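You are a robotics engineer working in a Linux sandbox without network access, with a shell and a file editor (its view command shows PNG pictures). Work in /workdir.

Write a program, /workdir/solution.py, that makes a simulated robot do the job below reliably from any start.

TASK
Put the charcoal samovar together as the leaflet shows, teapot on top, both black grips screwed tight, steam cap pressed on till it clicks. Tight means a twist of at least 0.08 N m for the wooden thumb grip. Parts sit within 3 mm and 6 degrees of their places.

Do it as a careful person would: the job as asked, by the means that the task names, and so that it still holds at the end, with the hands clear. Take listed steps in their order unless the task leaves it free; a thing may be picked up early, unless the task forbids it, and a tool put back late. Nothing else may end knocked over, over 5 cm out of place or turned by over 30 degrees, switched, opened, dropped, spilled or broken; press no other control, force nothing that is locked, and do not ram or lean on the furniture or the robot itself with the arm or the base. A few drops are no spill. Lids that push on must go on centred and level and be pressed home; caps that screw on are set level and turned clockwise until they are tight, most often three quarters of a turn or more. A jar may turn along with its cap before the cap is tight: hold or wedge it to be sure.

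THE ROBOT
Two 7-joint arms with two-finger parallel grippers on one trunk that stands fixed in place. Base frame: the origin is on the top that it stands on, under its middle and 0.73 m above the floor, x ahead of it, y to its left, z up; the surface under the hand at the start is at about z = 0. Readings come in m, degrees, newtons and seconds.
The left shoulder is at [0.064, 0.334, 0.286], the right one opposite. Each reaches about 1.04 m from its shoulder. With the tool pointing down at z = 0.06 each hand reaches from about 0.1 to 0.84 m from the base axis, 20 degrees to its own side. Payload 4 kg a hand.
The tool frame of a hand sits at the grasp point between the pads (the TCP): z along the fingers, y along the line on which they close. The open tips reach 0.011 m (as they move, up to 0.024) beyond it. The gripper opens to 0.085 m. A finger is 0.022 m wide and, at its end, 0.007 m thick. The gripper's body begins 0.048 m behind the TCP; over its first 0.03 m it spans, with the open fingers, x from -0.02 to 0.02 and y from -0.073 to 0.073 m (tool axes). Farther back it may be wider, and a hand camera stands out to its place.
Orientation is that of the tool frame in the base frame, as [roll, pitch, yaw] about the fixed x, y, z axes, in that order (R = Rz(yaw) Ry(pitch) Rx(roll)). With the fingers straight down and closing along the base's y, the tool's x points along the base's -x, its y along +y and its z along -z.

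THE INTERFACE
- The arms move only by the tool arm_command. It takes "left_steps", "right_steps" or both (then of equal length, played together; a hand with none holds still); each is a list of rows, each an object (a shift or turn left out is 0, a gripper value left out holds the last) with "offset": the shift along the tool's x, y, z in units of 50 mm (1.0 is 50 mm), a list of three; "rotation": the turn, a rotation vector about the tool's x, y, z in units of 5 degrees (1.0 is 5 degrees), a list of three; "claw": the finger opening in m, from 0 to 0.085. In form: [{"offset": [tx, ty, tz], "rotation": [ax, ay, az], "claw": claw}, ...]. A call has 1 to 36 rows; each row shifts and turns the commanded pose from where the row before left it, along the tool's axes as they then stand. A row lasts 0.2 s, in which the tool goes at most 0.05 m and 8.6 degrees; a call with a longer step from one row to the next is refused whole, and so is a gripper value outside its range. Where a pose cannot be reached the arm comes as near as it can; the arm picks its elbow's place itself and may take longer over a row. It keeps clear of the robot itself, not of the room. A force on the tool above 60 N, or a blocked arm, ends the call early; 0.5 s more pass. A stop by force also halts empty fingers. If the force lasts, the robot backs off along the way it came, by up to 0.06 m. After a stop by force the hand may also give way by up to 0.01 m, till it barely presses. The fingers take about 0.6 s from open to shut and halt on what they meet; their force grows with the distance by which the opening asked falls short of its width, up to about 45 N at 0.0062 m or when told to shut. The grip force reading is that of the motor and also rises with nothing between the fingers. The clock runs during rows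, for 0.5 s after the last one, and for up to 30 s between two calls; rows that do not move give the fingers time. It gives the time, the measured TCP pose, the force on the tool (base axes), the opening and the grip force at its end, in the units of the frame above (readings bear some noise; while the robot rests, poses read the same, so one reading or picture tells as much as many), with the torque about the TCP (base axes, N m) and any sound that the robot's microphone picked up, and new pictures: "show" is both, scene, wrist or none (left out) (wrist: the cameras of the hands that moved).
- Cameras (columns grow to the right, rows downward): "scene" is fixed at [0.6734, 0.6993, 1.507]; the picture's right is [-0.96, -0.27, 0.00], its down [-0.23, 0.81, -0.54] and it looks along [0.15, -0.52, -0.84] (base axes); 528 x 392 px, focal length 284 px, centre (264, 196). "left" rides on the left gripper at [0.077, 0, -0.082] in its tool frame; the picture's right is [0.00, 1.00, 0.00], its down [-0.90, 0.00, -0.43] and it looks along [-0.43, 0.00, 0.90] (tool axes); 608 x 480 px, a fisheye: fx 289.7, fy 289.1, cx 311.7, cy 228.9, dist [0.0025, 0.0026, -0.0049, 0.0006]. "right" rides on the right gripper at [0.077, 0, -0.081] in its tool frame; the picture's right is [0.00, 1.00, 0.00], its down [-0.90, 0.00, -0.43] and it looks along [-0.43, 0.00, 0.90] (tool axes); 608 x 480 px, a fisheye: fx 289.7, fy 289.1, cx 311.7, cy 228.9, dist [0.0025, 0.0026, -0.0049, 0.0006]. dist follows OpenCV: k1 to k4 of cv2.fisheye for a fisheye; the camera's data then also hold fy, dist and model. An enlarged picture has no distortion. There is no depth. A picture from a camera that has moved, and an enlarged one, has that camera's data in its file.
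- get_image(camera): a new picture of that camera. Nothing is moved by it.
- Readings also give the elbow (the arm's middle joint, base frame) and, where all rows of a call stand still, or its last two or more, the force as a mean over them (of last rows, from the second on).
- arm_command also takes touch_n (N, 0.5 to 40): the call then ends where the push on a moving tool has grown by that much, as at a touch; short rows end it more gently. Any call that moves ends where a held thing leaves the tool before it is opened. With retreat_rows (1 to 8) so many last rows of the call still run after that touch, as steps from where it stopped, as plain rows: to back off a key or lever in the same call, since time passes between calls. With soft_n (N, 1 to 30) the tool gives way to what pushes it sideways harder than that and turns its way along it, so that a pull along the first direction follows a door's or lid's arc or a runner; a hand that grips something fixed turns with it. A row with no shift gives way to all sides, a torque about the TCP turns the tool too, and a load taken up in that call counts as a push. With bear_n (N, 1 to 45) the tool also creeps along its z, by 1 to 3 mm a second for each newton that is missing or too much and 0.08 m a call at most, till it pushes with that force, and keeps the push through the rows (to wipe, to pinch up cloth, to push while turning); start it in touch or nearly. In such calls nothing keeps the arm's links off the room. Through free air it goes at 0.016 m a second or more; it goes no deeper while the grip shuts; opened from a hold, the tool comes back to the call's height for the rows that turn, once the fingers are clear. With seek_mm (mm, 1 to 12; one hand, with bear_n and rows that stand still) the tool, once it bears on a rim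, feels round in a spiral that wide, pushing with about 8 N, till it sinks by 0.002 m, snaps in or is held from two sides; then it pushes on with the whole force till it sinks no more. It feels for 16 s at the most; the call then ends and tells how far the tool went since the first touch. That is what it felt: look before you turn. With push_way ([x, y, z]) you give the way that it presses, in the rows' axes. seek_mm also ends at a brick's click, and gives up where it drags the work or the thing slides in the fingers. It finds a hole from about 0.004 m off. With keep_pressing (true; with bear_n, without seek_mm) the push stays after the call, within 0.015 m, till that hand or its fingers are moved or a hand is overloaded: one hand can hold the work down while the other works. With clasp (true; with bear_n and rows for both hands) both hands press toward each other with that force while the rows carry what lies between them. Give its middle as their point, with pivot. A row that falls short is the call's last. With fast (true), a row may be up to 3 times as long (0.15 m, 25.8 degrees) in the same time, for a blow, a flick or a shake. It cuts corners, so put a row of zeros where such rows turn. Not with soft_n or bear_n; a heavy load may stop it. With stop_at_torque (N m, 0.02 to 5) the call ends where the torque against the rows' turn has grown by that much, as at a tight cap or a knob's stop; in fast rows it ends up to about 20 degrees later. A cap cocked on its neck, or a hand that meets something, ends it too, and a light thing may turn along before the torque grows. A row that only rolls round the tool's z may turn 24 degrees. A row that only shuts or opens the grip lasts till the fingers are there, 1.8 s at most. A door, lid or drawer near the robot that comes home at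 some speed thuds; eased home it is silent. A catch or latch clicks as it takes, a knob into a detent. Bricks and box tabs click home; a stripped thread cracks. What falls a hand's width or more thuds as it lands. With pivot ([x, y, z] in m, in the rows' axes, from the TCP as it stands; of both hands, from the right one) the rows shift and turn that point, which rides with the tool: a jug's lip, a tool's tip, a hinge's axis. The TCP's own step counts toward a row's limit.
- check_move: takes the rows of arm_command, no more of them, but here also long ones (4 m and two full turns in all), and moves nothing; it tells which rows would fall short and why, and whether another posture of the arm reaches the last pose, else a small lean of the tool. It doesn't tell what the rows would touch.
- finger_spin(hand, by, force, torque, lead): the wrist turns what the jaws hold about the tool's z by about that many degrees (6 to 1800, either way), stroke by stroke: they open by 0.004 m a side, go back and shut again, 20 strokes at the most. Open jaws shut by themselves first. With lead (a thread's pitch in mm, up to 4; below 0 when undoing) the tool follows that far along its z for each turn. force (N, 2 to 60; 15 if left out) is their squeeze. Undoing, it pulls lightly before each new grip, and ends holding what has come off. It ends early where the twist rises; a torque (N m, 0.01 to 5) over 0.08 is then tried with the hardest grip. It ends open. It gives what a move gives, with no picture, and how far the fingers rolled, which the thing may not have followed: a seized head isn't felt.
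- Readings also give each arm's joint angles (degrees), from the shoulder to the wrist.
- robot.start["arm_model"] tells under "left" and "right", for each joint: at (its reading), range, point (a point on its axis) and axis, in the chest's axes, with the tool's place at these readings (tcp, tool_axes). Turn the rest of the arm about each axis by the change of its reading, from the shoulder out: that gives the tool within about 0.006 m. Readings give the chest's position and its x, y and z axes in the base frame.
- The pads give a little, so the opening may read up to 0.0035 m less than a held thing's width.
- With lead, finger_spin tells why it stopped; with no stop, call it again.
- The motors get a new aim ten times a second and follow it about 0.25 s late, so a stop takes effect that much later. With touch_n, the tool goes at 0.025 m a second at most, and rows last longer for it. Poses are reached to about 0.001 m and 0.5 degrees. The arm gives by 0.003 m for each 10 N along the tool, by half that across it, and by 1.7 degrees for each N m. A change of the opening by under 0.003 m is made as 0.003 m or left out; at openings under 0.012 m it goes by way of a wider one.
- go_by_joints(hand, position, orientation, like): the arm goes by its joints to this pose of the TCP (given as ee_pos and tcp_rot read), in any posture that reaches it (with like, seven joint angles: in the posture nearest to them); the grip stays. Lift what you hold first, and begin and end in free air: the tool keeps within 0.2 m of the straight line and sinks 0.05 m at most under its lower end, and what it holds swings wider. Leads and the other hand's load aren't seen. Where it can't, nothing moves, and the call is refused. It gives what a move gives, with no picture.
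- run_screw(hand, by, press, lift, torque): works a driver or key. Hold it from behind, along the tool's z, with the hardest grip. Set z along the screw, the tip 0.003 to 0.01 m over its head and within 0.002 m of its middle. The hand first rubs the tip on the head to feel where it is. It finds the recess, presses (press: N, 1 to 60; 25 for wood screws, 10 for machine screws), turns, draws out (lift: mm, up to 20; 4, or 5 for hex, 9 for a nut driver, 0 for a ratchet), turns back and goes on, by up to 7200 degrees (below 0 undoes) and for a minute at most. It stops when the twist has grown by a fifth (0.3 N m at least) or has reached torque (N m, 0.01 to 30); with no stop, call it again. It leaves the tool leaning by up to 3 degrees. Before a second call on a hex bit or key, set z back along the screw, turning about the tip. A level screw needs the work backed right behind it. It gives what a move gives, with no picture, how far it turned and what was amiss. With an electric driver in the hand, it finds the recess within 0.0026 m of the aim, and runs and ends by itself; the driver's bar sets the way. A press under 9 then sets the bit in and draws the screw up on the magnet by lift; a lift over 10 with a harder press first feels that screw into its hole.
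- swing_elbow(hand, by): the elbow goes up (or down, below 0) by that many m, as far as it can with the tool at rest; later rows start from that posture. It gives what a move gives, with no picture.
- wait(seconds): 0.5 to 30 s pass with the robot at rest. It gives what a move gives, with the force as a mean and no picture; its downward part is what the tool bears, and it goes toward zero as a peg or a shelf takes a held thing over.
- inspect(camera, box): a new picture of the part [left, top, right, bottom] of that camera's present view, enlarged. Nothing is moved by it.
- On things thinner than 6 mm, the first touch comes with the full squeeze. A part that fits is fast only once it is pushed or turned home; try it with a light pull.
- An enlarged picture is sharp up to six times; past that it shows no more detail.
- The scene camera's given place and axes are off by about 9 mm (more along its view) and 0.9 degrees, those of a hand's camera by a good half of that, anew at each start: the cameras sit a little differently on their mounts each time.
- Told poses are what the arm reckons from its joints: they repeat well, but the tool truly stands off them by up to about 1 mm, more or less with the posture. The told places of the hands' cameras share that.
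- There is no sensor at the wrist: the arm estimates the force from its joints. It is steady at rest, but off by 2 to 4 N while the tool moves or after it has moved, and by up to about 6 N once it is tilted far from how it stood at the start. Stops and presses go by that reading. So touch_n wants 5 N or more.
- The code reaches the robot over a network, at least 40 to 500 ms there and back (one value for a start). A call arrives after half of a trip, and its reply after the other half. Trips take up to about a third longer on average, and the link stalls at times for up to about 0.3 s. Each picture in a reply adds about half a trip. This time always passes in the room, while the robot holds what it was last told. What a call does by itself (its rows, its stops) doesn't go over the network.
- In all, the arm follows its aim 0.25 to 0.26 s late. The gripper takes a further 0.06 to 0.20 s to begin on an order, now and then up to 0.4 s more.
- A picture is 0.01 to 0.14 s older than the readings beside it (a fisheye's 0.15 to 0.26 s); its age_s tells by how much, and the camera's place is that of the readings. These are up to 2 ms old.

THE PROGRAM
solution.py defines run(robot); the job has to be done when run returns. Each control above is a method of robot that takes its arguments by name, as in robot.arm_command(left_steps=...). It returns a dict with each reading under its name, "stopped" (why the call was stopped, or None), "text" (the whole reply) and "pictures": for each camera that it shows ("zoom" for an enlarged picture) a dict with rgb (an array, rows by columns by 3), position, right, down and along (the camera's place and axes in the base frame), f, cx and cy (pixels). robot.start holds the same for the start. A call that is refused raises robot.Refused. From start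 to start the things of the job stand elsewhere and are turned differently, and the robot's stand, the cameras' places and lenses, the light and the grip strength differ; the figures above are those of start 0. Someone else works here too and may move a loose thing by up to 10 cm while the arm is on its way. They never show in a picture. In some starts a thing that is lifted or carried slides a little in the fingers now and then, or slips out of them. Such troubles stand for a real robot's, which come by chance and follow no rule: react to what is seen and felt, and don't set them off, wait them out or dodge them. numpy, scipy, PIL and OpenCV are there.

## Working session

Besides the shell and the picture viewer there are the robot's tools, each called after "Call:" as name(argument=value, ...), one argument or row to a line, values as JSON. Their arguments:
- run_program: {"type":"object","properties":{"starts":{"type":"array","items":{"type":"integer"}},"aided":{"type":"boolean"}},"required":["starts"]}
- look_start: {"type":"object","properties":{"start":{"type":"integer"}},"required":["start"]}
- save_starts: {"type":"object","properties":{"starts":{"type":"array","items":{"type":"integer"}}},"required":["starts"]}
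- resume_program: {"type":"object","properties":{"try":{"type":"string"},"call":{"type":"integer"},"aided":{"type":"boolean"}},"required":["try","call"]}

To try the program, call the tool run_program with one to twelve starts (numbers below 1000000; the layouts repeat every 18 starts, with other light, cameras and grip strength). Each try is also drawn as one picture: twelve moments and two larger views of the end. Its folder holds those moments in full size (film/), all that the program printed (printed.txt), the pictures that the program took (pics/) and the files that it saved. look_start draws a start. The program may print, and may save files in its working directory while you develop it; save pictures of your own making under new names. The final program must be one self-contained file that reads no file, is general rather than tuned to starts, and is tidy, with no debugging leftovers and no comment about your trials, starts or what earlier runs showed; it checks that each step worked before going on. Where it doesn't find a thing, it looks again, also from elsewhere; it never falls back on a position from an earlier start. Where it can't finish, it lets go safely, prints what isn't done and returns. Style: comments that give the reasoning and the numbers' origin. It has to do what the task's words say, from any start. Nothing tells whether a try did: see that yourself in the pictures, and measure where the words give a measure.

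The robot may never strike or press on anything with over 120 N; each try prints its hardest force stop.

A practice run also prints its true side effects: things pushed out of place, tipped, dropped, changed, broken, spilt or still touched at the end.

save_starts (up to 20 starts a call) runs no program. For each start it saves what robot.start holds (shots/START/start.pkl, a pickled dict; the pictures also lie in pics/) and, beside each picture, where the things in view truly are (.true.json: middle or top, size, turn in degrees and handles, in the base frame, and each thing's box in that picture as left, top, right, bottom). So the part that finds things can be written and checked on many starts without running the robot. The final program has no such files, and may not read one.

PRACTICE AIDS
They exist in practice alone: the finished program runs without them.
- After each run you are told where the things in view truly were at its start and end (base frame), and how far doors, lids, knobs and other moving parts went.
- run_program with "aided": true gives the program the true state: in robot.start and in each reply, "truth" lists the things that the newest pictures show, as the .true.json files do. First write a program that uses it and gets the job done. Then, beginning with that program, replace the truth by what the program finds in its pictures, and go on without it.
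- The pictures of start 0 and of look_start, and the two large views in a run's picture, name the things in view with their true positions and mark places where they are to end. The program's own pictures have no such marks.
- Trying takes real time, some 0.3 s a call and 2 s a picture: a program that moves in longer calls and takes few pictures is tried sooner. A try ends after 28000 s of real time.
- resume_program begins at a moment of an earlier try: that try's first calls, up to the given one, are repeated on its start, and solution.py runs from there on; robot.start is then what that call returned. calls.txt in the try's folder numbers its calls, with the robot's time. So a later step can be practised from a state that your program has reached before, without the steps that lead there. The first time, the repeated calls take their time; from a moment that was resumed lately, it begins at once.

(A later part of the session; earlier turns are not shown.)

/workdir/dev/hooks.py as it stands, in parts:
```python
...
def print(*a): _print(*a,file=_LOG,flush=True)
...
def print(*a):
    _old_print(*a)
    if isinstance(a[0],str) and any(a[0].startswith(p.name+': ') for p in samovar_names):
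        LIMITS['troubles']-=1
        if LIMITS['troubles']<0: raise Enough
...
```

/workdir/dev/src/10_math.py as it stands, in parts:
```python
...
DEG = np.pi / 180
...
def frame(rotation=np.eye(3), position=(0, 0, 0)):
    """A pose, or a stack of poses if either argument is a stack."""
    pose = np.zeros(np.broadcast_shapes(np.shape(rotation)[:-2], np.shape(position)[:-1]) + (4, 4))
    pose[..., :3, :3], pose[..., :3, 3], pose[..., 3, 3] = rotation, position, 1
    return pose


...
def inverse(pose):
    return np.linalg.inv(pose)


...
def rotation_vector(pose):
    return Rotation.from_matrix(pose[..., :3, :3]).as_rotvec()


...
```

```bash
cd /workdir && cat dev/src/70_plan.py dev/hooks.py dev/truthscene.py dev/lim.py dev/build.sh dev/resume.sh dev/lg.sh
```

```text
# ---------------------------------------------------------------- choosing a grasp

HOVER = 60 * MM  # the hand looks from this far over its grasp: the tips then clear the tallest part by 40 mm
ABOVE = 15 * MM  # a load waits this far over the height at which it could first touch
SPARE, SEAT_SPARE = 14 * MM, 8 * MM  # how much wider than the part the fingers come and go: on the board, at a seat
MOST_LEAN = 74 * DEG  # beyond this the wrist would touch the table
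SEAT_LEAN = 39 * DEG  # up to here the camera still sees the seat, and the hand keeps clear of the samovar
MOST_TIP = 75 * DEG  # one grasp tips a part by this much at ease: from 45 degrees of lean to 30 the other way

Target = namedtuple("Target", "poses any_spin entry drop lean spare is_seat")
Plan = namedtuple("Plan", "cost arm grasp width target")


def grasp_table(part):
    """Ways to pinch a part: tool poses in its axes, widths, costs, and families that differ only on the pad."""
    lean, across, deep = (v.ravel() for v in np.meshgrid(np.arange(-170, 181, 10), np.arange(-9, 10, 3) * MM,
                                                         np.arange(-4, 14) * MM))
    table = []
    for number, hold in enumerate(part.holds):
        width = hold.width * MM
        tip = tip_reach(width)
        line = np.outer(np.arange(hold.low + 0.25, hold.high, 0.5), Z * MM)
        aside = shift(hold.x * MM * X) @ hold.turns
        tools = (shift(line.mean(0)) @ turn(np.outer(lean * DEG, Y)) @ DOWN
                 @ shift(np.column_stack([across, 0 * deep, deep - tip])))
        x, _, z = np.moveaxis(carry(inverse(tools), line), -1, 0)
        # bite is the length (mm) of the held stretch that lies on the pad; near the pad's edge it counts less.
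        bite = 0.5 * np.clip(np.minimum(PAD_HALF - np.abs(x), tip - z) / (2.5 * MM), 0, 1).sum(1)
        depth = np.where(np.abs(x) < PAD_HALF, tip - z, 0).max(1)
        room = [part.shape.distance(carry(aside[0] @ tools, tip_points(width) + ahead * Z).reshape(-1, 3))
                .reshape(len(tools), -1).min(1) for ahead in (0, 1 * MM)]
        good = (bite >= min(2.5, 0.9 * (hold.high - hold.low))) & (room[0] > 1 * MM)
        cost = (5 / np.clip(bite, 1, 10) + 0.15 * (room[1] < 1 * MM) + 12 * np.abs(across) + 8 * np.abs(deep)
                + 1.5 * number + 60 * np.maximum(4.5 * MM - depth, 0))
        for k, spin in enumerate(aside):
            table.append((spin @ tools[good], np.full(good.sum(), width), cost[good],
                          (number * 100 + k) * 1000 + lean[good]))
    return [np.concatenate(column) for column in zip(*table)]


def tools_at(target, grasps):
    """The tool's pose for each grasp (rows) as it lets go at each of the target's poses (columns)."""
    if target.any_spin:
        grasps = standing((0, 0, 0), np.pi / 2 - heading(grasps[:, :3, 1])) @ grasps
    return raised(target.poses, target.drop)[None] @ grasps[:, None]


def gets_past(part, grasp, tool, width, spare):
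    """Whether the opened hand clears the part itself on its way straight down to tool, or straight up from there."""
    hand = np.concatenate([carry(tool, hand_points(width + 3 * MM, 6)), *carry(
        raised(tool, np.linspace(0.1, 0.7, 4) * HOVER), hand_points(width + spare - 4 * MM, 6))])
    return part.shape.distance(carry(grasp @ inverse(tool), hand)).min() > 0.3 * MM


class Planner(Finder):
    def __init__(self, robot):
        super().__init__(robot)
        self.grasps = {part: grasp_table(part) for part in self.parts}

    def awkwardness(self, arm, tools, lift):
        """The cost of tool poses that the hand has to come down to from lift above."""
        cost = (arm.strain(tools) + arm.strain(raised(tools, lift))) / 2 + (lean_of(tools) / (35 * DEG)) ** 2
        for other, pose in self.refused:
            if other is arm:
                alike = np.abs((tools - pose) * (1, 1, 1, 8)).max((-1, -2)) < 0.35
                cost = np.where(alike, np.inf, cost)
        return cost

    def tightness(self, arm, tool, width, spare, lift, part):
        """The cost of how near the hand comes to other things on its way down to tool; infinite if it touches."""
        wide = min(width + spare, OPEN)
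        for spacing, steps in ((25, 1), (6, 4)):  # a few points rule out most poses quickly
            points = np.concatenate([carry(tool, hand_points(width, spacing)), arm.forearm_points(tool),
                                     *carry(raised(tool, np.linspace(0, lift, steps)), hand_points(wide, spacing))])
            gap = self.gap(points, self.things(part))
            # A plan leaves a millimetre for the part to lie otherwise in the fingers than was meant.
            if min(gap, self.height(points)) < (0.2 if arm.load else 1.2) * MM:
                return np.inf
        return 4 * MM / (gap + 1 * MM)

    def placing(self, arm, part, grasp, width, target):
        """The best of the target's poses for this grasp, as its cost and the tool's pose."""
        tools = tools_at(target, grasp[None])[0]
        costs = self.awkwardness(arm, tools, target.entry + ABOVE) + np.where(lean_of(tools) > target.lean, np.inf, 0)
        if arm.load:
            costs += 0.15 * np.linalg.norm(rotation_vector(inverse(arm.pose) @ tools), axis=1)
        best = np.inf, None
        for tried, k in enumerate(np.argsort(costs)[:100]):
            if costs[k] + 0.13 < best[0] and (arm.load or tried < 2 or best[1] is None):
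                cost = costs[k] + self.tightness(arm, tools[k], width, target.spare, target.entry + ABOVE, part)
                best = min(best, (cost, tools[k]), key=lambda choice: choice[0])
        return best

    def plan_for(self, part, target):
        """The best arm and grasp to take the part from where it is to the target, or None."""
        grasps, widths, costs, families = self.grasps[part]
        keep = np.flatnonzero(lean_of(part.pose @ grasps) < MOST_LEAN)
        # All the target's poses are as high as its first two, and tilted like one of these.
        at_goal = tools_at(target._replace(poses=target.poses[:2]), grasps[keep])
        at_goal = at_goal[np.arange(len(keep)), lean_of(at_goal).argmin(1)]
        fine = lean_of(at_goal) <= target.lean
        keep, at_goal = keep[fine], at_goal[fine]
        costs = costs.copy()
        for width in np.unique(widths[keep]):
            these = widths[keep] == width
            corners = np.concatenate([tip_points(w)[[0, 8, 9, 10, 11, 19, 20, 21]] for w in (width, width + SPARE)])
            here, there = carry(part.pose @ grasps[keep[these]], corners), carry(at_goal[these], corners)
            room = np.min([self.height(here), self.height(there), self.gap(here, self.things(part))], 0)
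            costs[keep[these]] += np.where(room < 1.3 * MM, np.inf, 0.6 * MM / np.maximum(room, 1 * MM))
        keep = keep[np.argsort(costs[keep])]
        keep = keep[np.unique(families[keep], return_index=True)[1]]
        choices = []
        for arm in self.arms if len(keep) else ():
            taking = costs[keep] + self.awkwardness(arm, part.pose @ grasps[keep], HOVER)
            taking += 0.3 * np.linalg.norm(arm.pose[:3, 3] - part.pose[:3, 3])
            leaving = self.awkwardness(arm, tools_at(target, grasps[keep]), target.entry + ABOVE).min(1)
            choices += [(a + b, a, arm, g) for a, b, g in zip(taking, leaving, keep) if np.isfinite(a + b)]
        plans = []
        # The costly check of the whole hand goes to the likeliest choices only, until eight have passed it.
        for least, taking, arm, g in sorted(choices, key=lambda choice: choice[0]):
            if len(plans) == 8 or any(least + 0.3 > plan.cost for plan in plans):
                break
            tool = part.pose @ grasps[g]
            cost = taking + self.tightness(arm, tool, widths[g], SPARE, HOVER, part)
            if np.isfinite(cost) and gets_past(part, grasps[g], tool, widths[g], SPARE):
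                leaving, tool = self.placing(arm, part, grasps[g], widths[g], target)
                if np.isfinite(leaving) and gets_past(part, grasps[g], tool, widths[g], target.spare):
                    plans.append(Plan(cost + leaving, arm, grasps[g], widths[g], target))
        return min(plans, key=lambda plan: plan.cost, default=None)

    def seat_target(self, part):
        """The part's seats. In a stack, the play of each part is used to lean it back toward the body's axis."""
        seats = part.seats()
        if part.host.round:
            seats = shift(np.clip((part.due() - seats[0])[:3, 3] / 2, -0.5 * MM, 0.5 * MM) * (1, 1, 0)) @ seats
        return Target(seats, part.round, part.entry, part.drop, SEAT_LEAN, SEAT_SPARE, True)

    def rest_target(self, part, tilt):
        """Free places on the board to leave the part at that tilt, in easy reach of an arm that also reaches its seat."""
        grid = np.stack(np.meshgrid(np.arange(-0.4, 0.41, 0.02), np.arange(-0.11, 0.12, 0.02), [BOARD_TOP]), -1)
        spots = carry(self.board.pose, grid.reshape(-1, 3))
        ring = level(np.arange(12) * 30 * DEG)
        room = self.gap(spots[:, None] + np.concatenate([r * ring + h * Z for h in (0.015, 0.08, 0.13)
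                                                         for r in (0.01, part.shape.radius + 0.02)]), self.things(part))
        seat = part.seats()[0, :3, 3] + (part.entry + 0.05) * Z
        ease = [sum(arm.strain(tool_pose(p, heading(p - arm.shoulder))) for p in (spots + 0.03 * Z, seat))
                for arm in self.arms]
        cost = np.minimum(np.min(ease, 0), 9) + 30 * MM / np.maximum(room, 0.1 * MM) + 2 * apart(spots, part.middle)
        cost += 8 * np.maximum(0.32 - spots[:, 0], 0)  # close to the robot, its arms are in each other's way
        chosen = []
        while len(chosen) < 8:
            chosen.append(spots[cost.argmin()])
            cost[apart(spots, chosen[-1]) < 0.06] += 9
        poses = (shift(np.array(chosen))[:, None] @ spins(12)).reshape(-1, 4, 4)
        if tilt > 40 * DEG:
            # It will be stood up by a hand that leans over from its top end, so it has to point a way that allows that.
            tools = poses[:, None] @ tool_pose(0.03 * Z, np.array([np.pi, 0]), np.outer([50, 30], DEG * Y))
            ease = np.min([(arm.strain(tools) + arm.strain(raised(tools, HOVER))).sum(1) for arm in self.arms], 0)
            ease += 30 * (FAR - self.gap(carry(tools[:, 0], hand_points(OPEN, 14)), self.things(part)))
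            poses = poses[np.argsort(ease)[:40]]
        _, y, z = (part.shape.cloud - part.shape.middle[2] * Z).T
        ways = (standing((np.abs(y) * np.sin(tilt) - z * np.cos(tilt)).max() * Z, np.array([0, np.pi]))
                @ turn(np.outer([tilt, -tilt], Y)) @ shift(-part.shape.middle[2] * Z))
        return Target((poses[:, None] @ ways).reshape(-1, 4, 4), True, 30 * MM, 1.5 * MM * (tilt > 0), MOST_LEAN, SPARE, False)

    def targets(self, part):
        """Where a part may go next, the best first: its seat, a rest from which it falls nearer to upright, any rest."""
        yield self.seat_target(part)
        tilt = angle_between(part.pose[:3, 2], Z)
        # The key stands on a narrow end, and would not right itself.
        less = [0] if part is self.key else np.arange(max(tilt - MOST_TIP, 0), tilt, 15 * DEG)
        for goal in (*less, tilt):
            yield self.rest_target(part, goal)

    def plan(self, part):
        for target in self.targets(part):
            plan = self.plan_for(part, target)
            if plan:
                return plan
        raise Trouble("no grasp is within reach")


# ======== development hooks
import pickle, time, traceback
np.set_printoptions(precision=2, suppress=True, linewidth=200)
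_LOG=open('log.txt','w'); _print=print
def print(*a): _print(*a,file=_LOG,flush=True)
_N=[0]; _T0=time.process_time()
def draw(view,shape,pose,im=None,sp=6):
    im=view.rgb.copy() if im is None else im
    p,px,ac,l,o=view.outline(shape,inverse(view.camera)@pose,sp)
    if len(p):
        s,off=view.crossings(px,ac,3); g=(s*np.exp(-.5*off**2)).max(1)
        for q,k in zip(px,g): cv2.circle(im,(int(q[0]*8),int(q[1]*8)),8,(0,255,0) if k>.4 else (255,0,255),-1,cv2.LINE_AA,3)
    return im
def keep(name,view,shape=None,pose=None,**extra):
    _N[0]+=1; n='%03d_%s'%(_N[0],name.replace(' ','_'))
    im=view.rgb if shape is None else draw(view,shape,pose)
    cv2.imwrite(n+'.jpg',im[...,::-1],[cv2.IMWRITE_JPEG_QUALITY,88])
    pickle.dump(dict(png=cv2.imencode('.png',view.rgb)[1],free=cv2.imencode('.png',view.free)[1],told=view.told,camera=view.camera,f=view.f,centre=view.centre,pose=pose,dist=view.dist,scale=view.scale,**extra),open(n+'.pkl','wb'))
    return n
def delta(a,b,shape=None):
    d=inverse(a)@b
    if shape is not None: m=shift(shape.middle[2]*Z); d=inverse(m)@d@m
    return '%s %s'%(np.round(d[:3,3]*1e3,1),np.round(rotation_vector(d)/DEG,1))
def T_(J): return 't%.0f'%_START[1].last['time']
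def tr(J,thing,pose):
    T=_START[1].last.get('truth')
    c=[t for t in T or () if t['name']==thing.name or 'grip' in t['name'] and 'grip' in thing.name or t['name']=='charcoal samovar' and thing.name=='samovar body']
    if not c: return ''
    m=carry(pose,min(thing.members,key=lambda t:t.name!=thing.name).shape.middle); t=min(c,key=lambda t:np.linalg.norm(m-t['centre']))
    if thing.name=='samovar body': return ' TRUE %s %.0f'%(np.round((pose-truth_pose(t,thing))[:2,3]*1e3,1),wrap(heading(pose[:3,0])-t['yaw']*DEG)/DEG)
    return ' TRUE %s tilt %.0f/%d'%(np.round((m-t['centre'])*1e3),angle_between(pose[:3,2],Z)/DEG,t['tilt'])+('' if thing.round else ' dyaw %.0f'%(wrap(heading(pose[:3,0])-t['yaw']*DEG)/DEG))
def ctx(J): return dict(things=[(t.name,t.pose) for t in (*J.things(),J.board) if t.pose is not None],held=[(a.load.name,a.pose@a.held) for a in J.arms if a.load],truth=_START[1].last.get('truth'))
def wrapm(cls,name):
    old=getattr(cls,name)
    def deco(f):
        setattr(cls,name,lambda *a,**k:f(old,*a,**k))
    return deco
@wrapm(Eyes,'refit')
def _(old,self,thing,views,pose,allowed,reach=0.0,pivot=None):
    m=old(self,thing,views,pose,allowed,reach,pivot)
    ns=[keep(('held_' if pivot is not None else '')+thing.name,v,thing.shape,m.pose,prior=pose,pivot=pivot,allowed=allowed,share=m.share,**ctx(self)) for v in views]
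    d=delta(pose,m.pose,thing.shape) if pivot is None else delta(pivot,m.pose@inverse(pose)@pivot)
    print('  %s sh %.2f len %.0f d %s%s'%(ns[0],m.share,m.length,d,tr(self,thing,m.pose)))
    return m
@wrapm(Eyes,'check_load')
def _(old,self,arm):
    h=arm.held; old(self,arm)
    if not alike(h,arm.held,2*MM,3*DEG): print('  LOAD MOVED',delta(h,arm.held),tr(self,arm.load,arm.pose@arm.held))
@wrapm(Arm,'look')
def _(old,self,point,radius):
    v=old(self,point,radius); _START[2]=v; return v
@wrapm(Arm,'glance')
def _(old,self):
    v=old(self); keep('glance_'+self.side,v); return v
@wrapm(Finder,'recognise')
def _(old,self,thing,view,point):
    m=old(self,thing,view,point); view.__dict__.setdefault('rec',[]).append((m.merit,thing,m)); return m
@wrapm(Finder,'identify')
def _(old,self,arm,point):
    c=ctx(self); r=old(self,arm,point); v=_START[2]; rec=sorted(v.rec,key=lambda r:-r[0]); _,th,m=rec[0]
    n=keep('spot',v,th.shape,m.pose,point=point,**c)
    print('  %s %s %s %s%s'%(T_(self),n,'FOUND' if r else 'none %s'%point,' | '.join('%s %.2f %.0f'%(t.name[-10:],m.share,k) for k,t,m in rec[:2] if k>0),tr(self,th,m.pose) if r else ''))
    return r
@wrapm(Finder,'examine')
def _(old,self,arm,part):
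    p=part.pose; c=ctx(self)
    try: old(self,arm,part)
    finally:
        v=_START[2]; m=v.rec[0][2]; n=keep('examine_'+part.name,v,part.shape,p if part.pose is None else part.pose,prior=p,**c)
        print('  %s anew %.2f %.0f'%(n,m.share,m.merit),'GONE' if part.pose is None else 'd '+delta(p,part.pose,part.shape)+tr(self,part,part.pose))
@wrapm(Arm,'note')
def _(old,self,reply):
    extra=[k+': '+str(v) for k,v in reply.items() if k in('heard','fingers rolled')]
    r=reply['stopped']
    if (r and 'changed by' not in r) or extra: print('    t',reply['time'],self.side,'STOP',(r or '')[:90],extra,'F',reply[self.side+'_ft_force'],'op',reply[self.side+'_opening'])
    return old(self,reply)
@wrapm(Arm,'sink')
def _(old,self,tool,high,low,pace,force):
    r=old(self,tool,high,low,pace,force); print('  sink',r,np.round((self.pose-tool)[:3,3]*1e3,1),'F',self.reply[self.side+'_ft_force'],'op %.1f'%(self.opening*1e3)); return r
@wrapm(Planner,'plan')
def _(old,self,part):
    p=old(self,part); T=part.pose@p.grasp
    print('%s cpu %.0f PLAN %s %s cost %.2f w %.0f lean %.0f tip %s %s'%(T_(self),time.process_time()-_T0,part.name,p.arm.side,p.cost,p.width*1e3,lean_of(T)/DEG,np.round(carry(p.grasp,[0,0,tip_reach(p.width)])*1e3),'seat' if p.target.is_seat else 'REST'))
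    return p
@wrapm(Scene,'reach')
def _(old,self,arm,goal,onward=()):
    r=old(self,arm,goal,onward)
    if not r: print('  NO REACH',arm.side,goal[:3,3],np.round(arm.posture(goal),2))
    return r
@wrapm(Arm,'lift_elbow')
def _(old,self):
    e=np.array(self.reply[self.side+'_elbow']); t=self.reply['time']; old(self)
    if self.reply['time']>t: print('  elbow',self.side,e,'->',np.array(self.reply[self.side+'_elbow']),'lean %.0f'%(lean_of(self.pose)/DEG))
@wrapm(Arm,'unwind')
def _(old,self): print('  unwind',self.side); old(self)
@wrapm(Job,'misfit')
def _(old,self,part,pose):
    r=old(self,part,pose); print('  MISFIT %s aside %.1f up %.1f ang %.1f due %.1f'%(part.name,r[0]*1e3,r[1]*1e3,r[2]/DEG,apart(pose[:3,3],part.due()[:3,3])*1e3)); return r
@wrapm(Job,'advance')
def _(old,self,part):
    save_state(self,part.name); print(T_(self),'call',_CALLS[0],'ADVANCE',part.name); old(self,part)
@wrapm(Job,'get_bearings')
def _(old,self):
    if not restore(self): old(self); save_state(self,'bearings'); print(T_(self),'bearings, fix',[delta(np.eye(4),a.fix) for a in self.arms],[delta(truth_pose(t,None),th.pose) for th in (self.board,self.leaflet) for t in _START[0].get('truth',()) if t['name']=='samovar '+th.name])
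def save_state(J,tag):
    st=dict(fix=[a.fix for a in J.arms],things={t.name:{k:getattr(t,k,None) for k in('pose','mounted','done','last_seen')} for t in (J.body,*J.parts,J.board,J.peg,J.leaflet)},calls=_CALLS[0],start={k:v for k,v in _START[0].items() if k!='pictures'},lens={a.side:{**a.lens,'rgb':a.lens['rgb'].shape} for a in J.arms})
    pickle.dump(st,open('state_%03d_%s.pkl'%(_CALLS[0],tag.replace(' ','_')),'wb'))
_CALLS=[0]; _START=[None]*3
class Counted:
    def __init__(s,robot):
        s.r=robot; s.start=robot.start; s.Refused=robot.Refused
        if 'STATE' in globals():
            s.start={**STATE['start'],**robot.start,'pictures':{k:{**v,'rgb':np.zeros(v['rgb'],np.uint8)} for k,v in STATE['lens'].items()}}; _CALLS[0]=STATE['calls']
        _START[0]=s.last=s.start; _START[1]=s
    def __getattr__(s,n):
        f=getattr(s.r,n)
        def g(**k):
            _CALLS[0]+=1; r=f(**k)
            if 'time' in r: s.last=r
            return r
        return g
@wrapm(Scene,'step_back')
def _(old,self):
    if 'STATE' not in globals(): old(self)
@wrapm(Job,'persist')
def _(old,self,name,step,finished):
    if not(name in [p.name for p in self.parts] and finished()): old(self,name,step,finished)
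def restore(J):
    if 'STATE' not in globals(): return False
    for a,f in zip(J.arms,STATE['fix']): a.fix=f; a.note(_START[0])
    for t in (J.body,*J.parts,J.board,J.peg,J.leaflet): t.__dict__.update(STATE['things'][t.name])
    for g in J.grips: J.strokes[g]=0
    return True
_run=run
def run(robot):
    try: _run(Counted(robot))
    except Exception: print(traceback.format_exc()[-2500:])
    finally: print('END',T_(0),'cpu %.0f'%(time.process_time()-_T0)); _print([l[:150] for l in open('log.txt').read().splitlines()[-2:]])
# ---- watchdog
class Enough(BaseException): pass
LIMITS=dict(time=1700,troubles=6,until=None,advances=99)
_old_print=print
def print(*a):
    _old_print(*a)
    if isinstance(a[0],str) and any(a[0].startswith(p.name+': ') for p in samovar_names):
        LIMITS['troubles']-=1
        if LIMITS['troubles']<0: raise Enough
samovar_names=samovar_set()[1]
@wrapm(Arm,'note')
def _(old,self,reply):
    if reply['time']>LIMITS['time']: raise Enough
    return old(self,reply)
@wrapm(Job,'advance')
def _(old,self,part):
    LIMITS['advances']-=1
    if part.name==LIMITS['until'] or LIMITS['advances']<0: save_state(self,part.name); raise Enough
    old(self,part)
_run2=run
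def run(robot):
    try: _run2(robot)
    except Enough: pass
@wrapm(Finder,'find')
def _(old,self,wanted,around=None):
    if 'STATE' not in globals() or len(wanted)==1: old(self,wanted,around)
NAMES={'tap key':'tap key','ring cover':'ring cover','steam cap':'steam cap','chimney damper':'chimney damper','teapot crown':'teapot crown','brewing teapot':'brewing teapot','leaf infuser':'leaf infuser','teapot cover':'teapot cover'}
def truth_pose(t,thing):
    yaw=t['yaw']*DEG; c=np.array(t['centre'])
    if t['name']=='charcoal samovar': return standing(c*[1,1,0]-0.03*level(yaw-np.pi/2)+[0,0,.012],yaw)
    if t['name']=='samovar board': return standing(c*[1,1,0],yaw)
    if t['name']=='samovar leaflet': return standing(c*[1,1,0]+0.0965*level(yaw-np.pi/2),yaw)
    T=standing(c,yaw)@turn(X*t['tilt']*DEG)@shift(-thing.shape.middle)
    if t['tilt']==0: T[2,3]=round(T[2,3]/.012)*.012
    return T
def seed(scene,truth):
    grips=[p for p in scene.parts if 'grip' in p.name]
    for t in truth:
        n=t['name']
        if n=='wooden thumb grip': th=grips.pop(0)
        else: th={'charcoal samovar':scene.body,'samovar board':scene.board,'samovar leaflet':scene.leaflet,**{p.name:p for p in scene.parts}}.get(n)
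        if th: th.pose=truth_pose(t,th)
LIMITS.update(troubles=7,time=1700)
#!/bin/sh
# usage: dev/build.sh [extra files appended]
cd /workdir && cat dev/src/*.py "$@" > solution.py && python -c "import ast;ast.parse(open('solution.py').read())" && wc -l solution.py
#!/bin/sh
# usage: dev/resume.sh STATE.pkl extra files
S=$1; shift
python -c "import base64,sys;print('import pickle,base64\nSTATE=pickle.loads(base64.b64decode(%r))'%base64.b64encode(open('$S','rb').read()))" > /tmp/state.py
/workdir/dev/build.sh /tmp/state.py "$@"
#!/bin/sh
# short view of a run's log: only what is unusual
for f in /workdir/runs/$1_*/log.txt; do echo "== $f"; python - "$f" <<'P'
import sys,re
none=0
for l in open(sys.argv[1]):
    l=l.rstrip()
    if 'spot none' in l: none+=1; continue
    m=re.search(r' sh ([\d.]+)',l)
    if m and float(m[1])>=.5:
        t=re.search(r'TRUE \[([^\]]*)\]',l)
        if not t or max(abs(float(x)) for x in t[1].split())<2.6 or max(abs(float(x)) for x in t[1].split())>40 or int(l.split('_')[0])<13: continue
    elif 'examine' in l and 'GONE' not in l:
        t=re.search(r'TRUE \[([^\]]*)\] tilt (\d+)/(\d+)',l)
        if not t or (max(abs(float(x)) for x in t[1].split())<2.6 and t[3]=='0'): continue
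    elif 'FOUND' in l:
        t=re.search(r'TRUE \[([^\]]*)\] tilt (\d+)/(\d+)',l)
        if not t or (max(abs(float(x)) for x in t[1].split())<3.6 and t[3]=='0'): continue
    elif 'ADVANCE' in l or 'unwind' in l or 'rolled: 60' in l: continue
    elif l.startswith('  sink'):
        v=[float(x) for x in re.search(r'\[([^\]]*)\]',l)[1].split()]
        if max(abs(v[0]),abs(v[1]))<1.3 and abs(v[2])<2.9: continue
    elif 'MISFIT' in l:
        v=l.split(); print('   ',' '.join(v[-9:])); continue
    l=re.sub(r' cpu \d+ PLAN','',l).replace('the twist at the wrist rose to the torque asked for','twist')
    print(l[:165])
print('empty spots',none)
P
done
```

```bash
cd /workdir && ls runs/035_start9 | grep -v jpg | grep -v '^[0-9][0-9][0-9]_' ; sed -n 240,280p runs/035_start9/calls.txt | cut -c1-260; grep -n "STOP" runs/035_start9/log.txt | head -40 | cut -c1-250
```

```text
calls.txt
film
film.png
log.txt
pics
printed.txt
solution.py
state_045_bearings.pkl
state_083_tap_key.pkl
state_107_ring_cover.pkl
state_107_tap_key.pkl
state_134_left_thumb_grip.pkl
state_134_ring_cover.pkl
state_158_left_thumb_grip.pkl
state_209_right_thumb_grip.pkl
state_233_right_thumb_grip.pkl
state_280_right_thumb_grip.pkl
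state_297_steam_cap.pkl
state_322_steam_cap.pkl
state_338_chimney_damper.pkl
state_362_chimney_damper.pkl
state_362_teapot_crown.pkl
state_387_brewing_teapot.pkl
state_387_teapot_crown.pkl
state_418_brewing_teapot.pkl
state_418_leaf_infuser.pkl
state_442_leaf_infuser.pkl
state_442_teapot_cover.pkl
state_466_teapot_cover.pkl
state_481_teapot_cover.pkl
state_496_teapot_cover.pkl
state_511_teapot_cover.pkl
state_526_teapot_cover.pkl
state_541_teapot_cover.pkl
state_556_teapot_cover.pkl
240 478.9 s arm_command
241 481.7 s arm_command
242 483.4 s arm_command
243 485.1 s arm_command
244 487.9 s arm_command
245 489.0 s arm_command
246 491.8 s arm_command
247 493.4 s arm_command
248 494.8 s arm_command
249 497.5 s arm_command
250 498.6 s arm_command
251 501.4 s arm_command
252 503.1 s arm_command
253 504.8 s arm_command
254 507.8 s arm_command
255 508.9 s arm_command
256 511.6 s arm_command
257 513.3 s arm_command
258 515.0 s arm_command
259 517.8 s arm_command
260 518.9 s arm_command
261 521.7 s arm_command
262 523.3 s arm_command
263 525.1 s arm_command
264 527.9 s arm_command
265 529.0 s arm_command
266 531.9 s arm_command
267 533.5 s arm_command
268 540.0 s finger_spin
269 543.2 s arm_command
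270 549.7 s finger_spin
271 552.9 s arm_command
272 566.4 s finger_spin
273 568.3 s arm_command
274 571.7 s finger_spin
275 572.7 s arm_command
276 575.0 s arm_command
277 576.5 s arm_command
278 576.8 s check_move
279 578.9 s arm_command
280 579.1 s inspect
62:    t 373.3 right STOP  ['fingers rolled: 60.0'] F [-0.4, -0.1, 0.7] op 0.0348
63:    t 383.0 right STOP  ['fingers rolled: 60.0'] F [0.7, 0.5, -0.5] op 0.0344
64:    t 399.8 right STOP the twist at the wrist rose to the torque asked for ['fingers rolled: 41.0'] F [0.0, -0.5, -0.7] op 0.0348
65:    t 414.1 right STOP the twist at the wrist rose to the torque asked for ['fingers rolled: 9.0'] F [0.5, -0.8, -1.1] op 0.0344
81:    t 540.0 right STOP  ['fingers rolled: 60.0'] F [0.3, 1.1, 0.2] op 0.0348
82:    t 549.7 right STOP  ['fingers rolled: 60.0'] F [-0.2, -0.3, 0.4] op 0.0344
83:    t 566.4 right STOP the twist at the wrist rose to the torque asked for ['fingers rolled: 42.0'] F [0.7, -0.2, -1.1] op 0.0344
84:    t 571.7 right STOP the force on the tool passed its limit at 60 N (the readings are from after the stop); the ['fingers rolled: 2.0'] F [2.8, -3.4, -0.7] op 0.0226
89:    t 598.6 right STOP the twist at the wrist rose to the torque asked for ['fingers rolled: 2.0'] F [-0.4, -0.2, -1.4] op 0.0344
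90:    t 611.9 right STOP the twist at the wrist rose to the torque asked for ['fingers rolled: 2.0'] F [1.1, 0.4, -0.2] op 0.0344
106:    t 689.7 right STOP  ['heard: snap'] F [-5.9, -2.9, 20.0] op 0.0
```

```bash
cd /workdir && grep -h "twist" runs/03[1-5]_*/log.txt | cut -c1-250; cat runs/036_start9/printed.txt | head -60
```

```text
    t 596.5 right STOP the twist at the wrist rose to the torque asked for ['fingers rolled: 42.0'] F [0.4, 0.5, 1.1] op 0.0332
    t 610.2 right STOP the twist at the wrist rose to the torque asked for ['fingers rolled: 2.0'] F [0.1, 0.6, 0.7] op 0.0332
    t 767.0 right STOP the twist at the wrist rose to the torque asked for ['fingers rolled: 42.0'] F [-1.2, -0.3, 2.7] op 0.0343
    t 780.5 right STOP the twist at the wrist rose to the torque asked for ['fingers rolled: 2.0'] F [0.4, 0.9, 2.1] op 0.0343
    t 382.4 right STOP the twist at the wrist rose to the torque asked for ['fingers rolled: 47.0'] F [-0.5, -0.4, 0.8] op 0.0345
    t 396.0 right STOP the twist at the wrist rose to the torque asked for ['fingers rolled: 2.0'] F [-0.2, -0.1, 0.8] op 0.0348
    t 545.0 right STOP the twist at the wrist rose to the torque asked for ['fingers rolled: 42.0'] F [-0.6, -1.2, 1.1] op 0.0348
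    t 558.6 right STOP the twist at the wrist rose to the torque asked for ['fingers rolled: 2.0'] F [0.7, 1.3, 1.1] op 0.0348
    t 502.0 right STOP the twist at the wrist rose to the torque asked for ['fingers rolled: 42.0'] F [0.1, -0.6, 0.1] op 0.0343
    t 515.5 right STOP the twist at the wrist rose to the torque asked for ['fingers rolled: 2.0'] F [1.6, -0.9, -1.2] op 0.0343
    t 665.9 right STOP the twist at the wrist rose to the torque asked for ['fingers rolled: 42.0'] F [0.3, 0.6, -0.2] op 0.0343
    t 679.4 right STOP the twist at the wrist rose to the torque asked for ['fingers rolled: 2.0'] F [1.2, 1.0, 0.0] op 0.0343
    t 389.2 right STOP the twist at the wrist rose to the torque asked for ['fingers rolled: 42.0'] F [1.9, 1.0, -0.1] op 0.0343
    t 402.8 right STOP the twist at the wrist rose to the torque asked for ['fingers rolled: 2.0'] F [1.1, 0.9, -0.1] op 0.0343
    t 551.9 right STOP the twist at the wrist rose to the torque asked for ['fingers rolled: 42.0'] F [1.9, 1.0, -0.5] op 0.0343
    t 565.2 right STOP the twist at the wrist rose to the torque asked for ['fingers rolled: 2.0'] F [1.1, 0.5, -1.1] op 0.0343
    t 390.4 right STOP the twist at the wrist rose to the torque asked for ['fingers rolled: 42.0'] F [0.8, -0.4, 1.7] op 0.0343
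    t 403.7 right STOP the twist at the wrist rose to the torque asked for ['fingers rolled: 3.0'] F [0.6, -0.3, 0.2] op 0.0343
    t 551.1 right STOP the twist at the wrist rose to the torque asked for ['fingers rolled: 42.0'] F [-0.6, -0.7, 0.5] op 0.0343
    t 564.8 right STOP the twist at the wrist rose to the torque asked for ['fingers rolled: 2.0'] F [-0.3, 0.3, 0.8] op 0.0343
    t 399.8 right STOP the twist at the wrist rose to the torque asked for ['fingers rolled: 41.0'] F [0.0, -0.5, -0.7] op 0.0348
    t 414.1 right STOP the twist at the wrist rose to the torque asked for ['fingers rolled: 9.0'] F [0.5, -0.8, -1.1] op 0.0344
    t 566.4 right STOP the twist at the wrist rose to the torque asked for ['fingers rolled: 42.0'] F [0.7, -0.2, -1.1] op 0.0344
    t 598.6 right STOP the twist at the wrist rose to the torque asked for ['fingers rolled: 2.0'] F [-0.4, -0.2, -1.4] op 0.0344
    t 611.9 right STOP the twist at the wrist rose to the torque asked for ['fingers rolled: 2.0'] F [1.1, 0.4, -0.2] op 0.0344
time: 571.7
left_ee_pos: [0.4432, 0.5119, 0.371]
left_tcp_rot: [179.8, 0.2, 24.8]
left_ft_force: [0.4, -1.2, 0.7]
left_ft_torque: [0.02, 0.0, -0.08]
left_opening: 0.0851
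left_gripper_force: 0.1
left_joint angles: [-15.9, 15.2, 13.5, 77.1, -3.7, 88.3, 4.3]
left_elbow: [0.1661, 0.366, 0.6911]
right_ee_pos: [0.5038, -0.1267, 0.2189]
right_tcp_rot: [-178.9, 0.6, 121.5]
right_ft_force: [2.8, -3.4, -0.7]
right_ft_torque: [0.06, 0.03, -0.17]
right_opening: 0.0226
right_gripper_force: 26.9
right_joint angles: [5.5, 33.0, -32.0, 83.4, 18.5, 69.8, 81.4]
right_elbow: [0.2861, -0.315, 0.6401]
chest position: [0.0, -0.0001, 0.2858]
chest axes: [[1.0, 0.0, 0.0], [0.0, 1.0, 0.0], [0.0, 0.0, 1.0]]
stops so far: 1, the hardest at 60 N
stopped: the force on the tool passed its limit at 60 N (the readings are from after the stop); the commanded pose is now the measured one
fingers rolled: 2.0
strokes: 1
```

```bash
cd /workdir && cat > solution.py <<'E'
def run(robot):
    def show(tag, r):
        print(tag, r['time'], r['right_ee_pos'], r['right_tcp_rot'], 'F', r['right_ft_force'], 'T', r['right_ft_torque'], r['right_opening'], r['right_gripper_force'], r['stopped'])
    show('start', robot.start)
    robot.inspect(camera='right', box=[230, 200, 390, 360])
    for c in (0.028, 0.024, 0.020):
        show('claw', robot.arm_command(right_steps=[{'claw': c}]))
        show('wait', robot.arm_command(right_steps=[{}, {}, {}]))
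    robot.inspect(camera='right', box=[230, 200, 390, 360])
    for k in range(6):
        show('roll', robot.arm_command(right_steps=[{'rotation': [0, 0, 0.5]}, {}, {}, {}]))
    show('shut', robot.arm_command(right_steps=[{'claw': 0.0}]))
    show('wait', robot.arm_command(right_steps=[{}, {}, {}]))
    for k in range(6):
        show('roll', robot.arm_command(right_steps=[{'rotation': [0, 0, 0.5]}, {}, {}, {}]))
    robot.inspect(camera='right', box=[230, 200, 390, 360])
    show('open', robot.arm_command(right_steps=[{'claw': 0.035}]))
    show('wait', robot.arm_command(right_steps=[{}, {}, {}]))
E
```

```text
(no output)
```

Call:
resume_program(
  try="035_start9",
  call=273,
  aided=true,
)

```text
start 9: the program ran to its end; ended at 599 s after 25 calls; force stops 1, the hardest at 60 N; side effects: none; picture: runs/037_start9/film.png
truly, at the start (base frame, m): charcoal samovar middle [0.447, -0.095, 0.112], turned -53.0 degrees; tap key middle [0.772, -0.311, 0.042], turned 44.0 degrees; ring cover middle [0.579, -0.285, 0.025], turned 118.0 degrees; chimney damper middle [0.725, -0.132, 0.025], turned -107.0 degrees; teapot crown middle [0.482, 0.186, 0.03], turned -140.0 degrees; brewing teapot middle [0.194, 0.135, 0.045], turned -166.0 degrees; leaf infuser middle [0.298, -0.01, 0.031], turned 63.0 degrees; teapot cover middle [0.228, 0.304, 0.027], turned 139.0 degrees; wooden thumb grip middle [0.849, -0.246, 0.025], turned 0.0 degrees; wooden thumb grip middle [0.71, -0.379, 0.025], turned -103.0 degrees; steam cap middle [0.632, -0.021, 0.021], turned -56.0 degrees; samovar board middle [0.469, -0.053, 0.018], turned 136.0 degrees; samovar leaflet middle [0.429, -0.472, 0.133], turned 135.0 degrees
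truly, at the end (base frame, m): charcoal samovar middle [0.451, -0.088, 0.112], turned -52.0 degrees; tap key middle [0.396, -0.129, 0.12], turned 117.0 degrees; ring cover middle [0.476, -0.069, 0.184], turned -66.0 degrees; chimney damper middle [0.725, -0.132, 0.025], turned -107.0 degrees; teapot crown middle [0.483, 0.187, 0.03], turned -140.0 degrees; brewing teapot middle [0.194, 0.135, 0.045], turned -166.0 degrees; leaf infuser middle [0.299, -0.01, 0.031], turned 63.0 degrees; teapot cover middle [0.228, 0.304, 0.027], turned 139.0 degrees; wooden thumb grip middle [0.498, -0.12, 0.196], turned -21.0 degrees; wooden thumb grip middle [0.454, -0.019, 0.196], turned -109.0 degrees; steam cap middle [0.633, -0.021, 0.021], turned -56.0 degrees; samovar board middle [0.469, -0.053, 0.018], turned 136.0 degrees; samovar leaflet middle [0.429, -0.472, 0.133], turned 135.0 degrees
8 0.1 None
claw 572.2 [0.5064, -0.1217, 0.2186] [-180.0, 0.0, 127.4] F [1.8, 0.1, -0.4] T [0.15, 0.23, -0.08] 0.0237 0.6 None
wait 573.5 [0.5064, -0.1217, 0.2186] [-180.0, -0.1, 127.4] F [1.9, 0.1, -0.4] T [0.15, 0.23, -0.09] 0.0237 0.1 None
claw 574.8 [0.5065, -0.1217, 0.2186] [-180.0, -0.1, 127.4] F [0.3, -0.3, -0.7] T [0.15, 0.04, -0.06] 0.0229 16.1 None
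wait 576.1 [0.5065, -0.1217, 0.2186] [-180.0, -0.1, 127.4] F [0.3, -0.4, -0.8] T [0.16, 0.06, -0.07] 0.0229 16.6 None
roll 577.8 [0.5065, -0.1219, 0.2186] [-180.0, -0.1, 124.9] F [0.2, 0.7, -1.2] T [-0.06, 0.12, -0.09] 0.0229 16.3 None
roll 579.2 [0.5062, -0.1219, 0.2186] [-179.9, -0.1, 122.4] F [0.2, -0.9, -1.1] T [0.14, 0.19, 0.06] 0.0229 15.6 None
roll 580.7 [0.506, -0.1218, 0.2186] [-179.9, -0.1, 119.9] F [1.3, 0.2, 0.7] T [0.08, 0.3, 0.09] 0.0229 15.8 None
roll 582.2 [0.5059, -0.1223, 0.2186] [-179.8, -0.1, 117.6] F [0.4, -2.8, -0.3] T [0.17, 0.26, -0.02] 0.0226 16.3 None
roll 583.6 [0.506, -0.1228, 0.2184] [-179.6, -0.1, 115.1] F [-1.2, -2.5, -0.4] T [-0.03, 0.09, -0.06] 0.0229 15.2 None
roll 585.1 [0.5061, -0.1223, 0.2184] [-179.7, 0.2, 112.5] F [-1.4, -1.6, -0.8] T [-0.19, 0.06, 0.07] 0.0229 16.1 None
shut 586.0 [0.5061, -0.1224, 0.2184] [-179.8, -0.1, 112.4] F [0.9, -1.4, -2.5] T [0.14, 0.19, -0.12] 0.0229 25.5 None
wait 587.3 [0.5061, -0.1224, 0.2184] [-179.8, -0.1, 112.4] F [1.3, -0.8, -2.6] T [0.15, 0.18, -0.12] 0.0229 25.8 None
roll 588.3 [0.5023, -0.1219, 0.2182] [-179.1, 0.0, 111.9] F [1.0, 3.7, -2.4] T [0.36, 0.03, -0.26] 0.0229 25.4 stopped in row 2 (right hand): the force on the tool passed its limit at 60 N (the readings are from after the stop); the commanded pose is now the measured one
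roll 589.7 [0.501, -0.1218, 0.2176] [-178.6, 0.0, 109.9] F [-2.4, 3.8, 0.0] T [0.07, 0.02, -0.06] 0.0229 25.6 None
roll 591.2 [0.5008, -0.1222, 0.2175] [-178.7, 0.0, 107.4] F [-3.1, 3.4, -2.3] T [-0.02, -0.05, 0.02] 0.0226 25.5 None
roll 592.6 [0.5003, -0.1223, 0.2173] [-178.6, 0.1, 105.0] F [-1.8, 4.5, -1.1] T [0.05, 0.23, -0.06] 0.0226 25.1 None
roll 594.1 [0.5006, -0.1232, 0.2173] [-178.6, 0.3, 102.6] F [-2.4, 2.2, -2.0] T [0.1, 0.22, 0.14] 0.0226 25.5 None
roll 595.6 [0.5006, -0.1231, 0.2178] [-178.4, 0.2, 100.1] F [-4.7, 2.4, 0.0] T [0.04, -0.05, 0.13] 0.0226 25.5 None
open 597.7 [0.4996, -0.1225, 0.2164] [-178.5, 0.1, 100.1] F [0.3, -0.2, -1.4] T [0.07, 0.0, -0.03] 0.0352 0.1 None
wait 598.9 [0.4995, -0.1225, 0.2163] [-178.5, 0.1, 100.1] F [0.3, -0.3, -1.4] T [0.1, 0.02, -0.03] 0.0352 0.1 None
```

```bash
cd /workdir && cat > dev/p_spin.py <<'E'
def run(robot):
    S=robot.start
    def pose(r): return frame(Rotation.from_euler("xyz", r["right_tcp_rot"], degrees=True).as_matrix(), r["right_ee_pos"])
    tool=pose(S); last=[S]
    def show(tag, r):
        last[0]=r
        print(tag, r['time'], np.round((pose(r)-tool)[:3,3]*1e3,1), round(r['right_tcp_rot'][2]), 'T', r['right_ft_torque'][2], r['right_opening'], r['right_gripper_force'], r.get('fingers rolled'), (r['stopped'] or '')[:30])
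        return r
    def back():
        d=inverse(pose(last[0]))@tool; n=int(np.linalg.norm(rotation_vector(d))/DEG/8)+1
        last[0]=robot.arm_command(right_steps=[{'offset':list(d[:3,3]/.05/n),'rotation':list(rotation_vector(d)/(5*DEG)/n)}]*n+[{}]*2)
    def truth():
        T=robot.get_image(camera='scene').get('truth',[])
        print('   ',[(t['name'][-5:],t['centre'],t['yaw']) for t in T if t['name'][-5:] in('movar','cover','p key',' grip') and t['name']!='teapot cover'])
    def spin(**k):
        r=show('spin %s'%k, robot.finger_spin(hand='right',**k)); back(); return r
    truth()
    for k in range(3):
        spin(by=60,force=20,torque=0.08,lead=.7)
    truth()
    spin(by=-20,force=20,torque=0.08)
    truth()
    spin(by=-40,force=20)
    truth()
    spin(by=90,force=20,torque=0.03,lead=.7)
    truth()
    spin(by=60,force=20,torque=0.08,lead=.7)
    truth()
    spin(by=60,force=20,torque=0.08,lead=.7)
    truth()
    spin(by=60,force=20,torque=0.13,lead=.7)
    truth()
E
cat dev/src/10_math.py dev/p_spin.py > solution.py
```

```text
(no output)
```

Call:
resume_program(
  try="035_start9",
  call=273,
  aided=true,
)

```text
start 9: the program ran to its end; ended at 681 s after 26 calls; force stops 0; side effects: none; picture: runs/038_start9/film.png
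truly, at the start (base frame, m): charcoal samovar middle [0.447, -0.095, 0.112], turned -53.0 degrees; tap key middle [0.772, -0.311, 0.042], turned 44.0 degrees; ring cover middle [0.579, -0.285, 0.025], turned 118.0 degrees; chimney damper middle [0.725, -0.132, 0.025], turned -107.0 degrees; teapot crown middle [0.482, 0.186, 0.03], turned -140.0 degrees; brewing teapot middle [0.194, 0.135, 0.045], turned -166.0 degrees; leaf infuser middle [0.298, -0.01, 0.031], turned 63.0 degrees; teapot cover middle [0.228, 0.304, 0.027], turned 139.0 degrees; wooden thumb grip middle [0.849, -0.246, 0.025], turned 0.0 degrees; wooden thumb grip middle [0.71, -0.379, 0.025], turned -103.0 degrees; steam cap middle [0.632, -0.021, 0.021], turned -56.0 degrees; samovar board middle [0.469, -0.053, 0.018], turned 136.0 degrees; samovar leaflet middle [0.429, -0.472, 0.133], turned 135.0 degrees
truly, at the end (base frame, m): charcoal samovar middle [0.447, -0.095, 0.112], turned -53.0 degrees; tap key middle [0.392, -0.137, 0.12], turned 128.0 degrees; ring cover middle [0.471, -0.077, 0.184], turned -52.0 degrees; chimney damper middle [0.725, -0.132, 0.025], turned -107.0 degrees; teapot crown middle [0.483, 0.187, 0.03], turned -140.0 degrees; brewing teapot middle [0.194, 0.135, 0.045], turned -166.0 degrees; leaf infuser middle [0.298, -0.01, 0.031], turned 63.0 degrees; teapot cover middle [0.228, 0.304, 0.027], turned 139.0 degrees; wooden thumb grip middle [0.505, -0.12, 0.196], turned -7.0 degrees; wooden thumb grip middle [0.437, -0.034, 0.196], turned -95.0 degrees; steam cap middle [0.632, -0.021, 0.021], turned -56.0 degrees; samovar board middle [0.469, -0.053, 0.018], turned 136.0 degrees; samovar leaflet middle [0.429, -0.472, 0.133], turned 135.0 degrees
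0, 'torque': 0.08, 'lead': 0.7} 592.3 [-0.2  0.  -0.1] 119 T -0.14 0.0344 0.1 2.0 the twist at the wrist rose to
spin {'by': 60, 'force': 20, 'torque': 0.08, 'lead': 0.7} 604.6 [-0.3 -0.4 -0.2] 120 T -0.06 0.0344 0.2 2.0 the twist at the wrist rose to
    [('movar', [0.447, -0.095, 0.112], -53.0), ('p key', [0.392, -0.137, 0.12], 127.0), ('cover', [0.471, -0.077, 0.184], -52.0), (' grip', [0.504, -0.12, 0.196], -7.0), (' grip', [0.437, -0.033, 0.196], -95.0)]
spin {'by': -20, 'force': 20, 'torque': 0.08} 617.5 [-0.1  0.3 -0.3] 133 T -0.06 0.0348 0.1 -2.0 the twist at the wrist rose to
    [('movar', [0.447, -0.095, 0.112], -53.0), ('p key', [0.392, -0.137, 0.12], 127.0), ('cover', [0.471, -0.076, 0.184], -52.0), (' grip', [0.505, -0.12, 0.196], 2.0), (' grip', [0.438, -0.033, 0.196], -95.0)]
spin {'by': -40, 'force': 20} 624.8 [0.2 0.4 0.5] 167 T -0.09 0.0344 0.0 -40.0 
    [('movar', [0.447, -0.095, 0.112], -53.0), ('p key', [0.392, -0.137, 0.12], 127.0), ('cover', [0.471, -0.077, 0.184], -52.0), (' grip', [0.505, -0.12, 0.196], 42.0), (' grip', [0.437, -0.034, 0.196], -95.0)]
spin {'by': 90, 'force': 20, 'torque': 0.03, 'lead': 0.7} 639.7 [-0.6 -0.8 -0.6] 104 T -0.11 0.0348 0.0 18.0 the twist at the wrist rose to
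    [('movar', [0.447, -0.095, 0.112], -53.0), ('p key', [0.392, -0.137, 0.12], 127.0), ('cover', [0.471, -0.076, 0.184], -52.0), (' grip', [0.505, -0.119, 0.196], 16.0), (' grip', [0.437, -0.033, 0.196], -95.0)]
spin {'by': 60, 'force': 20, 'torque': 0.08, 'lead': 0.7} 653.2 [-0.3 -1.   0.4] 116 T -0.07 0.0348 0.0 2.0 the twist at the wrist rose to
    [('movar', [0.447, -0.095, 0.112], -53.0), ('p key', [0.392, -0.137, 0.12], 127.0), ('cover', [0.471, -0.076, 0.184], -53.0), (' grip', [0.505, -0.12, 0.196], 2.0), (' grip', [0.438, -0.033, 0.196], -95.0)]
spin {'by': 60, 'force': 20, 'torque': 0.08, 'lead': 0.7} 666.4 [ 0.1 -0.5 -0.2] 120 T -0.03 0.0344 0.1 2.0 the twist at the wrist rose to
    [('movar', [0.447, -0.095, 0.112], -53.0), ('p key', [0.392, -0.137, 0.12], 127.0), ('cover', [0.471, -0.077, 0.184], -52.0), (' grip', [0.505, -0.12, 0.196], -5.0), (' grip', [0.437, -0.033, 0.196], -95.0)]
spin {'by': 60, 'force': 20, 'torque': 0.13, 'lead': 0.7} 679.4 [-0.1 -1.2  0. ] 115 T -0.05 0.0344 0.1 2.0 the twist at the wrist rose to
    [('movar', [0.447, -0.095, 0.112], -53.0), ('p key', [0.392, -0.137, 0.12], 128.0), ('cover', [0.471, -0.077, 0.184], -52.0), (' grip', [0.505, -0.12, 0.196], -7.0), (' grip', [0.437, -0.034, 0.196], -95.0)]
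```

```bash
cd /workdir && cat runs/038_start9/printed.txt | cut -c1-330
```

```text
    [('movar', [0.447, -0.095, 0.112], -53.0), ('p key', [0.392, -0.137, 0.12], 127.0), ('cover', [0.471, -0.077, 0.184], -50.0), (' grip', [0.506, -0.12, 0.196], -3.0), (' grip', [0.436, -0.035, 0.196], -93.0)]
spin {'by': 60, 'force': 20, 'torque': 0.08, 'lead': 0.7} 579.9 [ 0.   0.1 -0.1] 122 T -0.1 0.0344 0.0 2.0 the twist at the wrist rose to
spin {'by': 60, 'force': 20, 'torque': 0.08, 'lead': 0.7} 592.3 [-0.2  0.  -0.1] 119 T -0.14 0.0344 0.1 2.0 the twist at the wrist rose to
spin {'by': 60, 'force': 20, 'torque': 0.08, 'lead': 0.7} 604.6 [-0.3 -0.4 -0.2] 120 T -0.06 0.0344 0.2 2.0 the twist at the wrist rose to
    [('movar', [0.447, -0.095, 0.112], -53.0), ('p key', [0.392, -0.137, 0.12], 127.0), ('cover', [0.471, -0.077, 0.184], -52.0), (' grip', [0.504, -0.12, 0.196], -7.0), (' grip', [0.437, -0.033, 0.196], -95.0)]
spin {'by': -20, 'force': 20, 'torque': 0.08} 617.5 [-0.1  0.3 -0.3] 133 T -0.06 0.0348 0.1 -2.0 the twist at the wrist rose to
    [('movar', [0.447, -0.095, 0.112], -53.0), ('p key', [0.392, -0.137, 0.12], 127.0), ('cover', [0.471, -0.076, 0.184], -52.0), (' grip', [0.505, -0.12, 0.196], 2.0), (' grip', [0.438, -0.033, 0.196], -95.0)]
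spin {'by': -40, 'force': 20} 624.8 [0.2 0.4 0.5] 167 T -0.09 0.0344 0.0 -40.0 
    [('movar', [0.447, -0.095, 0.112], -53.0), ('p key', [0.392, -0.137, 0.12], 127.0), ('cover', [0.471, -0.077, 0.184], -52.0), (' grip', [0.505, -0.12, 0.196], 42.0), (' grip', [0.437, -0.034, 0.196], -95.0)]
spin {'by': 90, 'force': 20, 'torque': 0.03, 'lead': 0.7} 639.7 [-0.6 -0.8 -0.6] 104 T -0.11 0.0348 0.0 18.0 the twist at the wrist rose to
    [('movar', [0.447, -0.095, 0.112], -53.0), ('p key', [0.392, -0.137, 0.12], 127.0), ('cover', [0.471, -0.076, 0.184], -52.0), (' grip', [0.505, -0.119, 0.196], 16.0), (' grip', [0.437, -0.033, 0.196], -95.0)]
spin {'by': 60, 'force': 20, 'torque': 0.08, 'lead': 0.7} 653.2 [-0.3 -1.   0.4] 116 T -0.07 0.0348 0.0 2.0 the twist at the wrist rose to
    [('movar', [0.447, -0.095, 0.112], -53.0), ('p key', [0.392, -0.137, 0.12], 127.0), ('cover', [0.471, -0.076, 0.184], -53.0), (' grip', [0.505, -0.12, 0.196], 2.0), (' grip', [0.438, -0.033, 0.196], -95.0)]
spin {'by': 60, 'force': 20, 'torque': 0.08, 'lead': 0.7} 666.4 [ 0.1 -0.5 -0.2] 120 T -0.03 0.0344 0.1 2.0 the twist at the wrist rose to
    [('movar', [0.447, -0.095, 0.112], -53.0), ('p key', [0.392, -0.137, 0.12], 127.0), ('cover', [0.471, -0.077, 0.184], -52.0), (' grip', [0.505, -0.12, 0.196], -5.0), (' grip', [0.437, -0.033, 0.196], -95.0)]
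spin {'by': 60, 'force': 20, 'torque': 0.13, 'lead': 0.7} 679.4 [-0.1 -1.2  0. ] 115 T -0.05 0.0344 0.1 2.0 the twist at the wrist rose to
    [('movar', [0.447, -0.095, 0.112], -53.0), ('p key', [0.392, -0.137, 0.12], 128.0), ('cover', [0.471, -0.077, 0.184], -52.0), (' grip', [0.505, -0.12, 0.196], -7.0), (' grip', [0.437, -0.034, 0.196], -95.0)]
```

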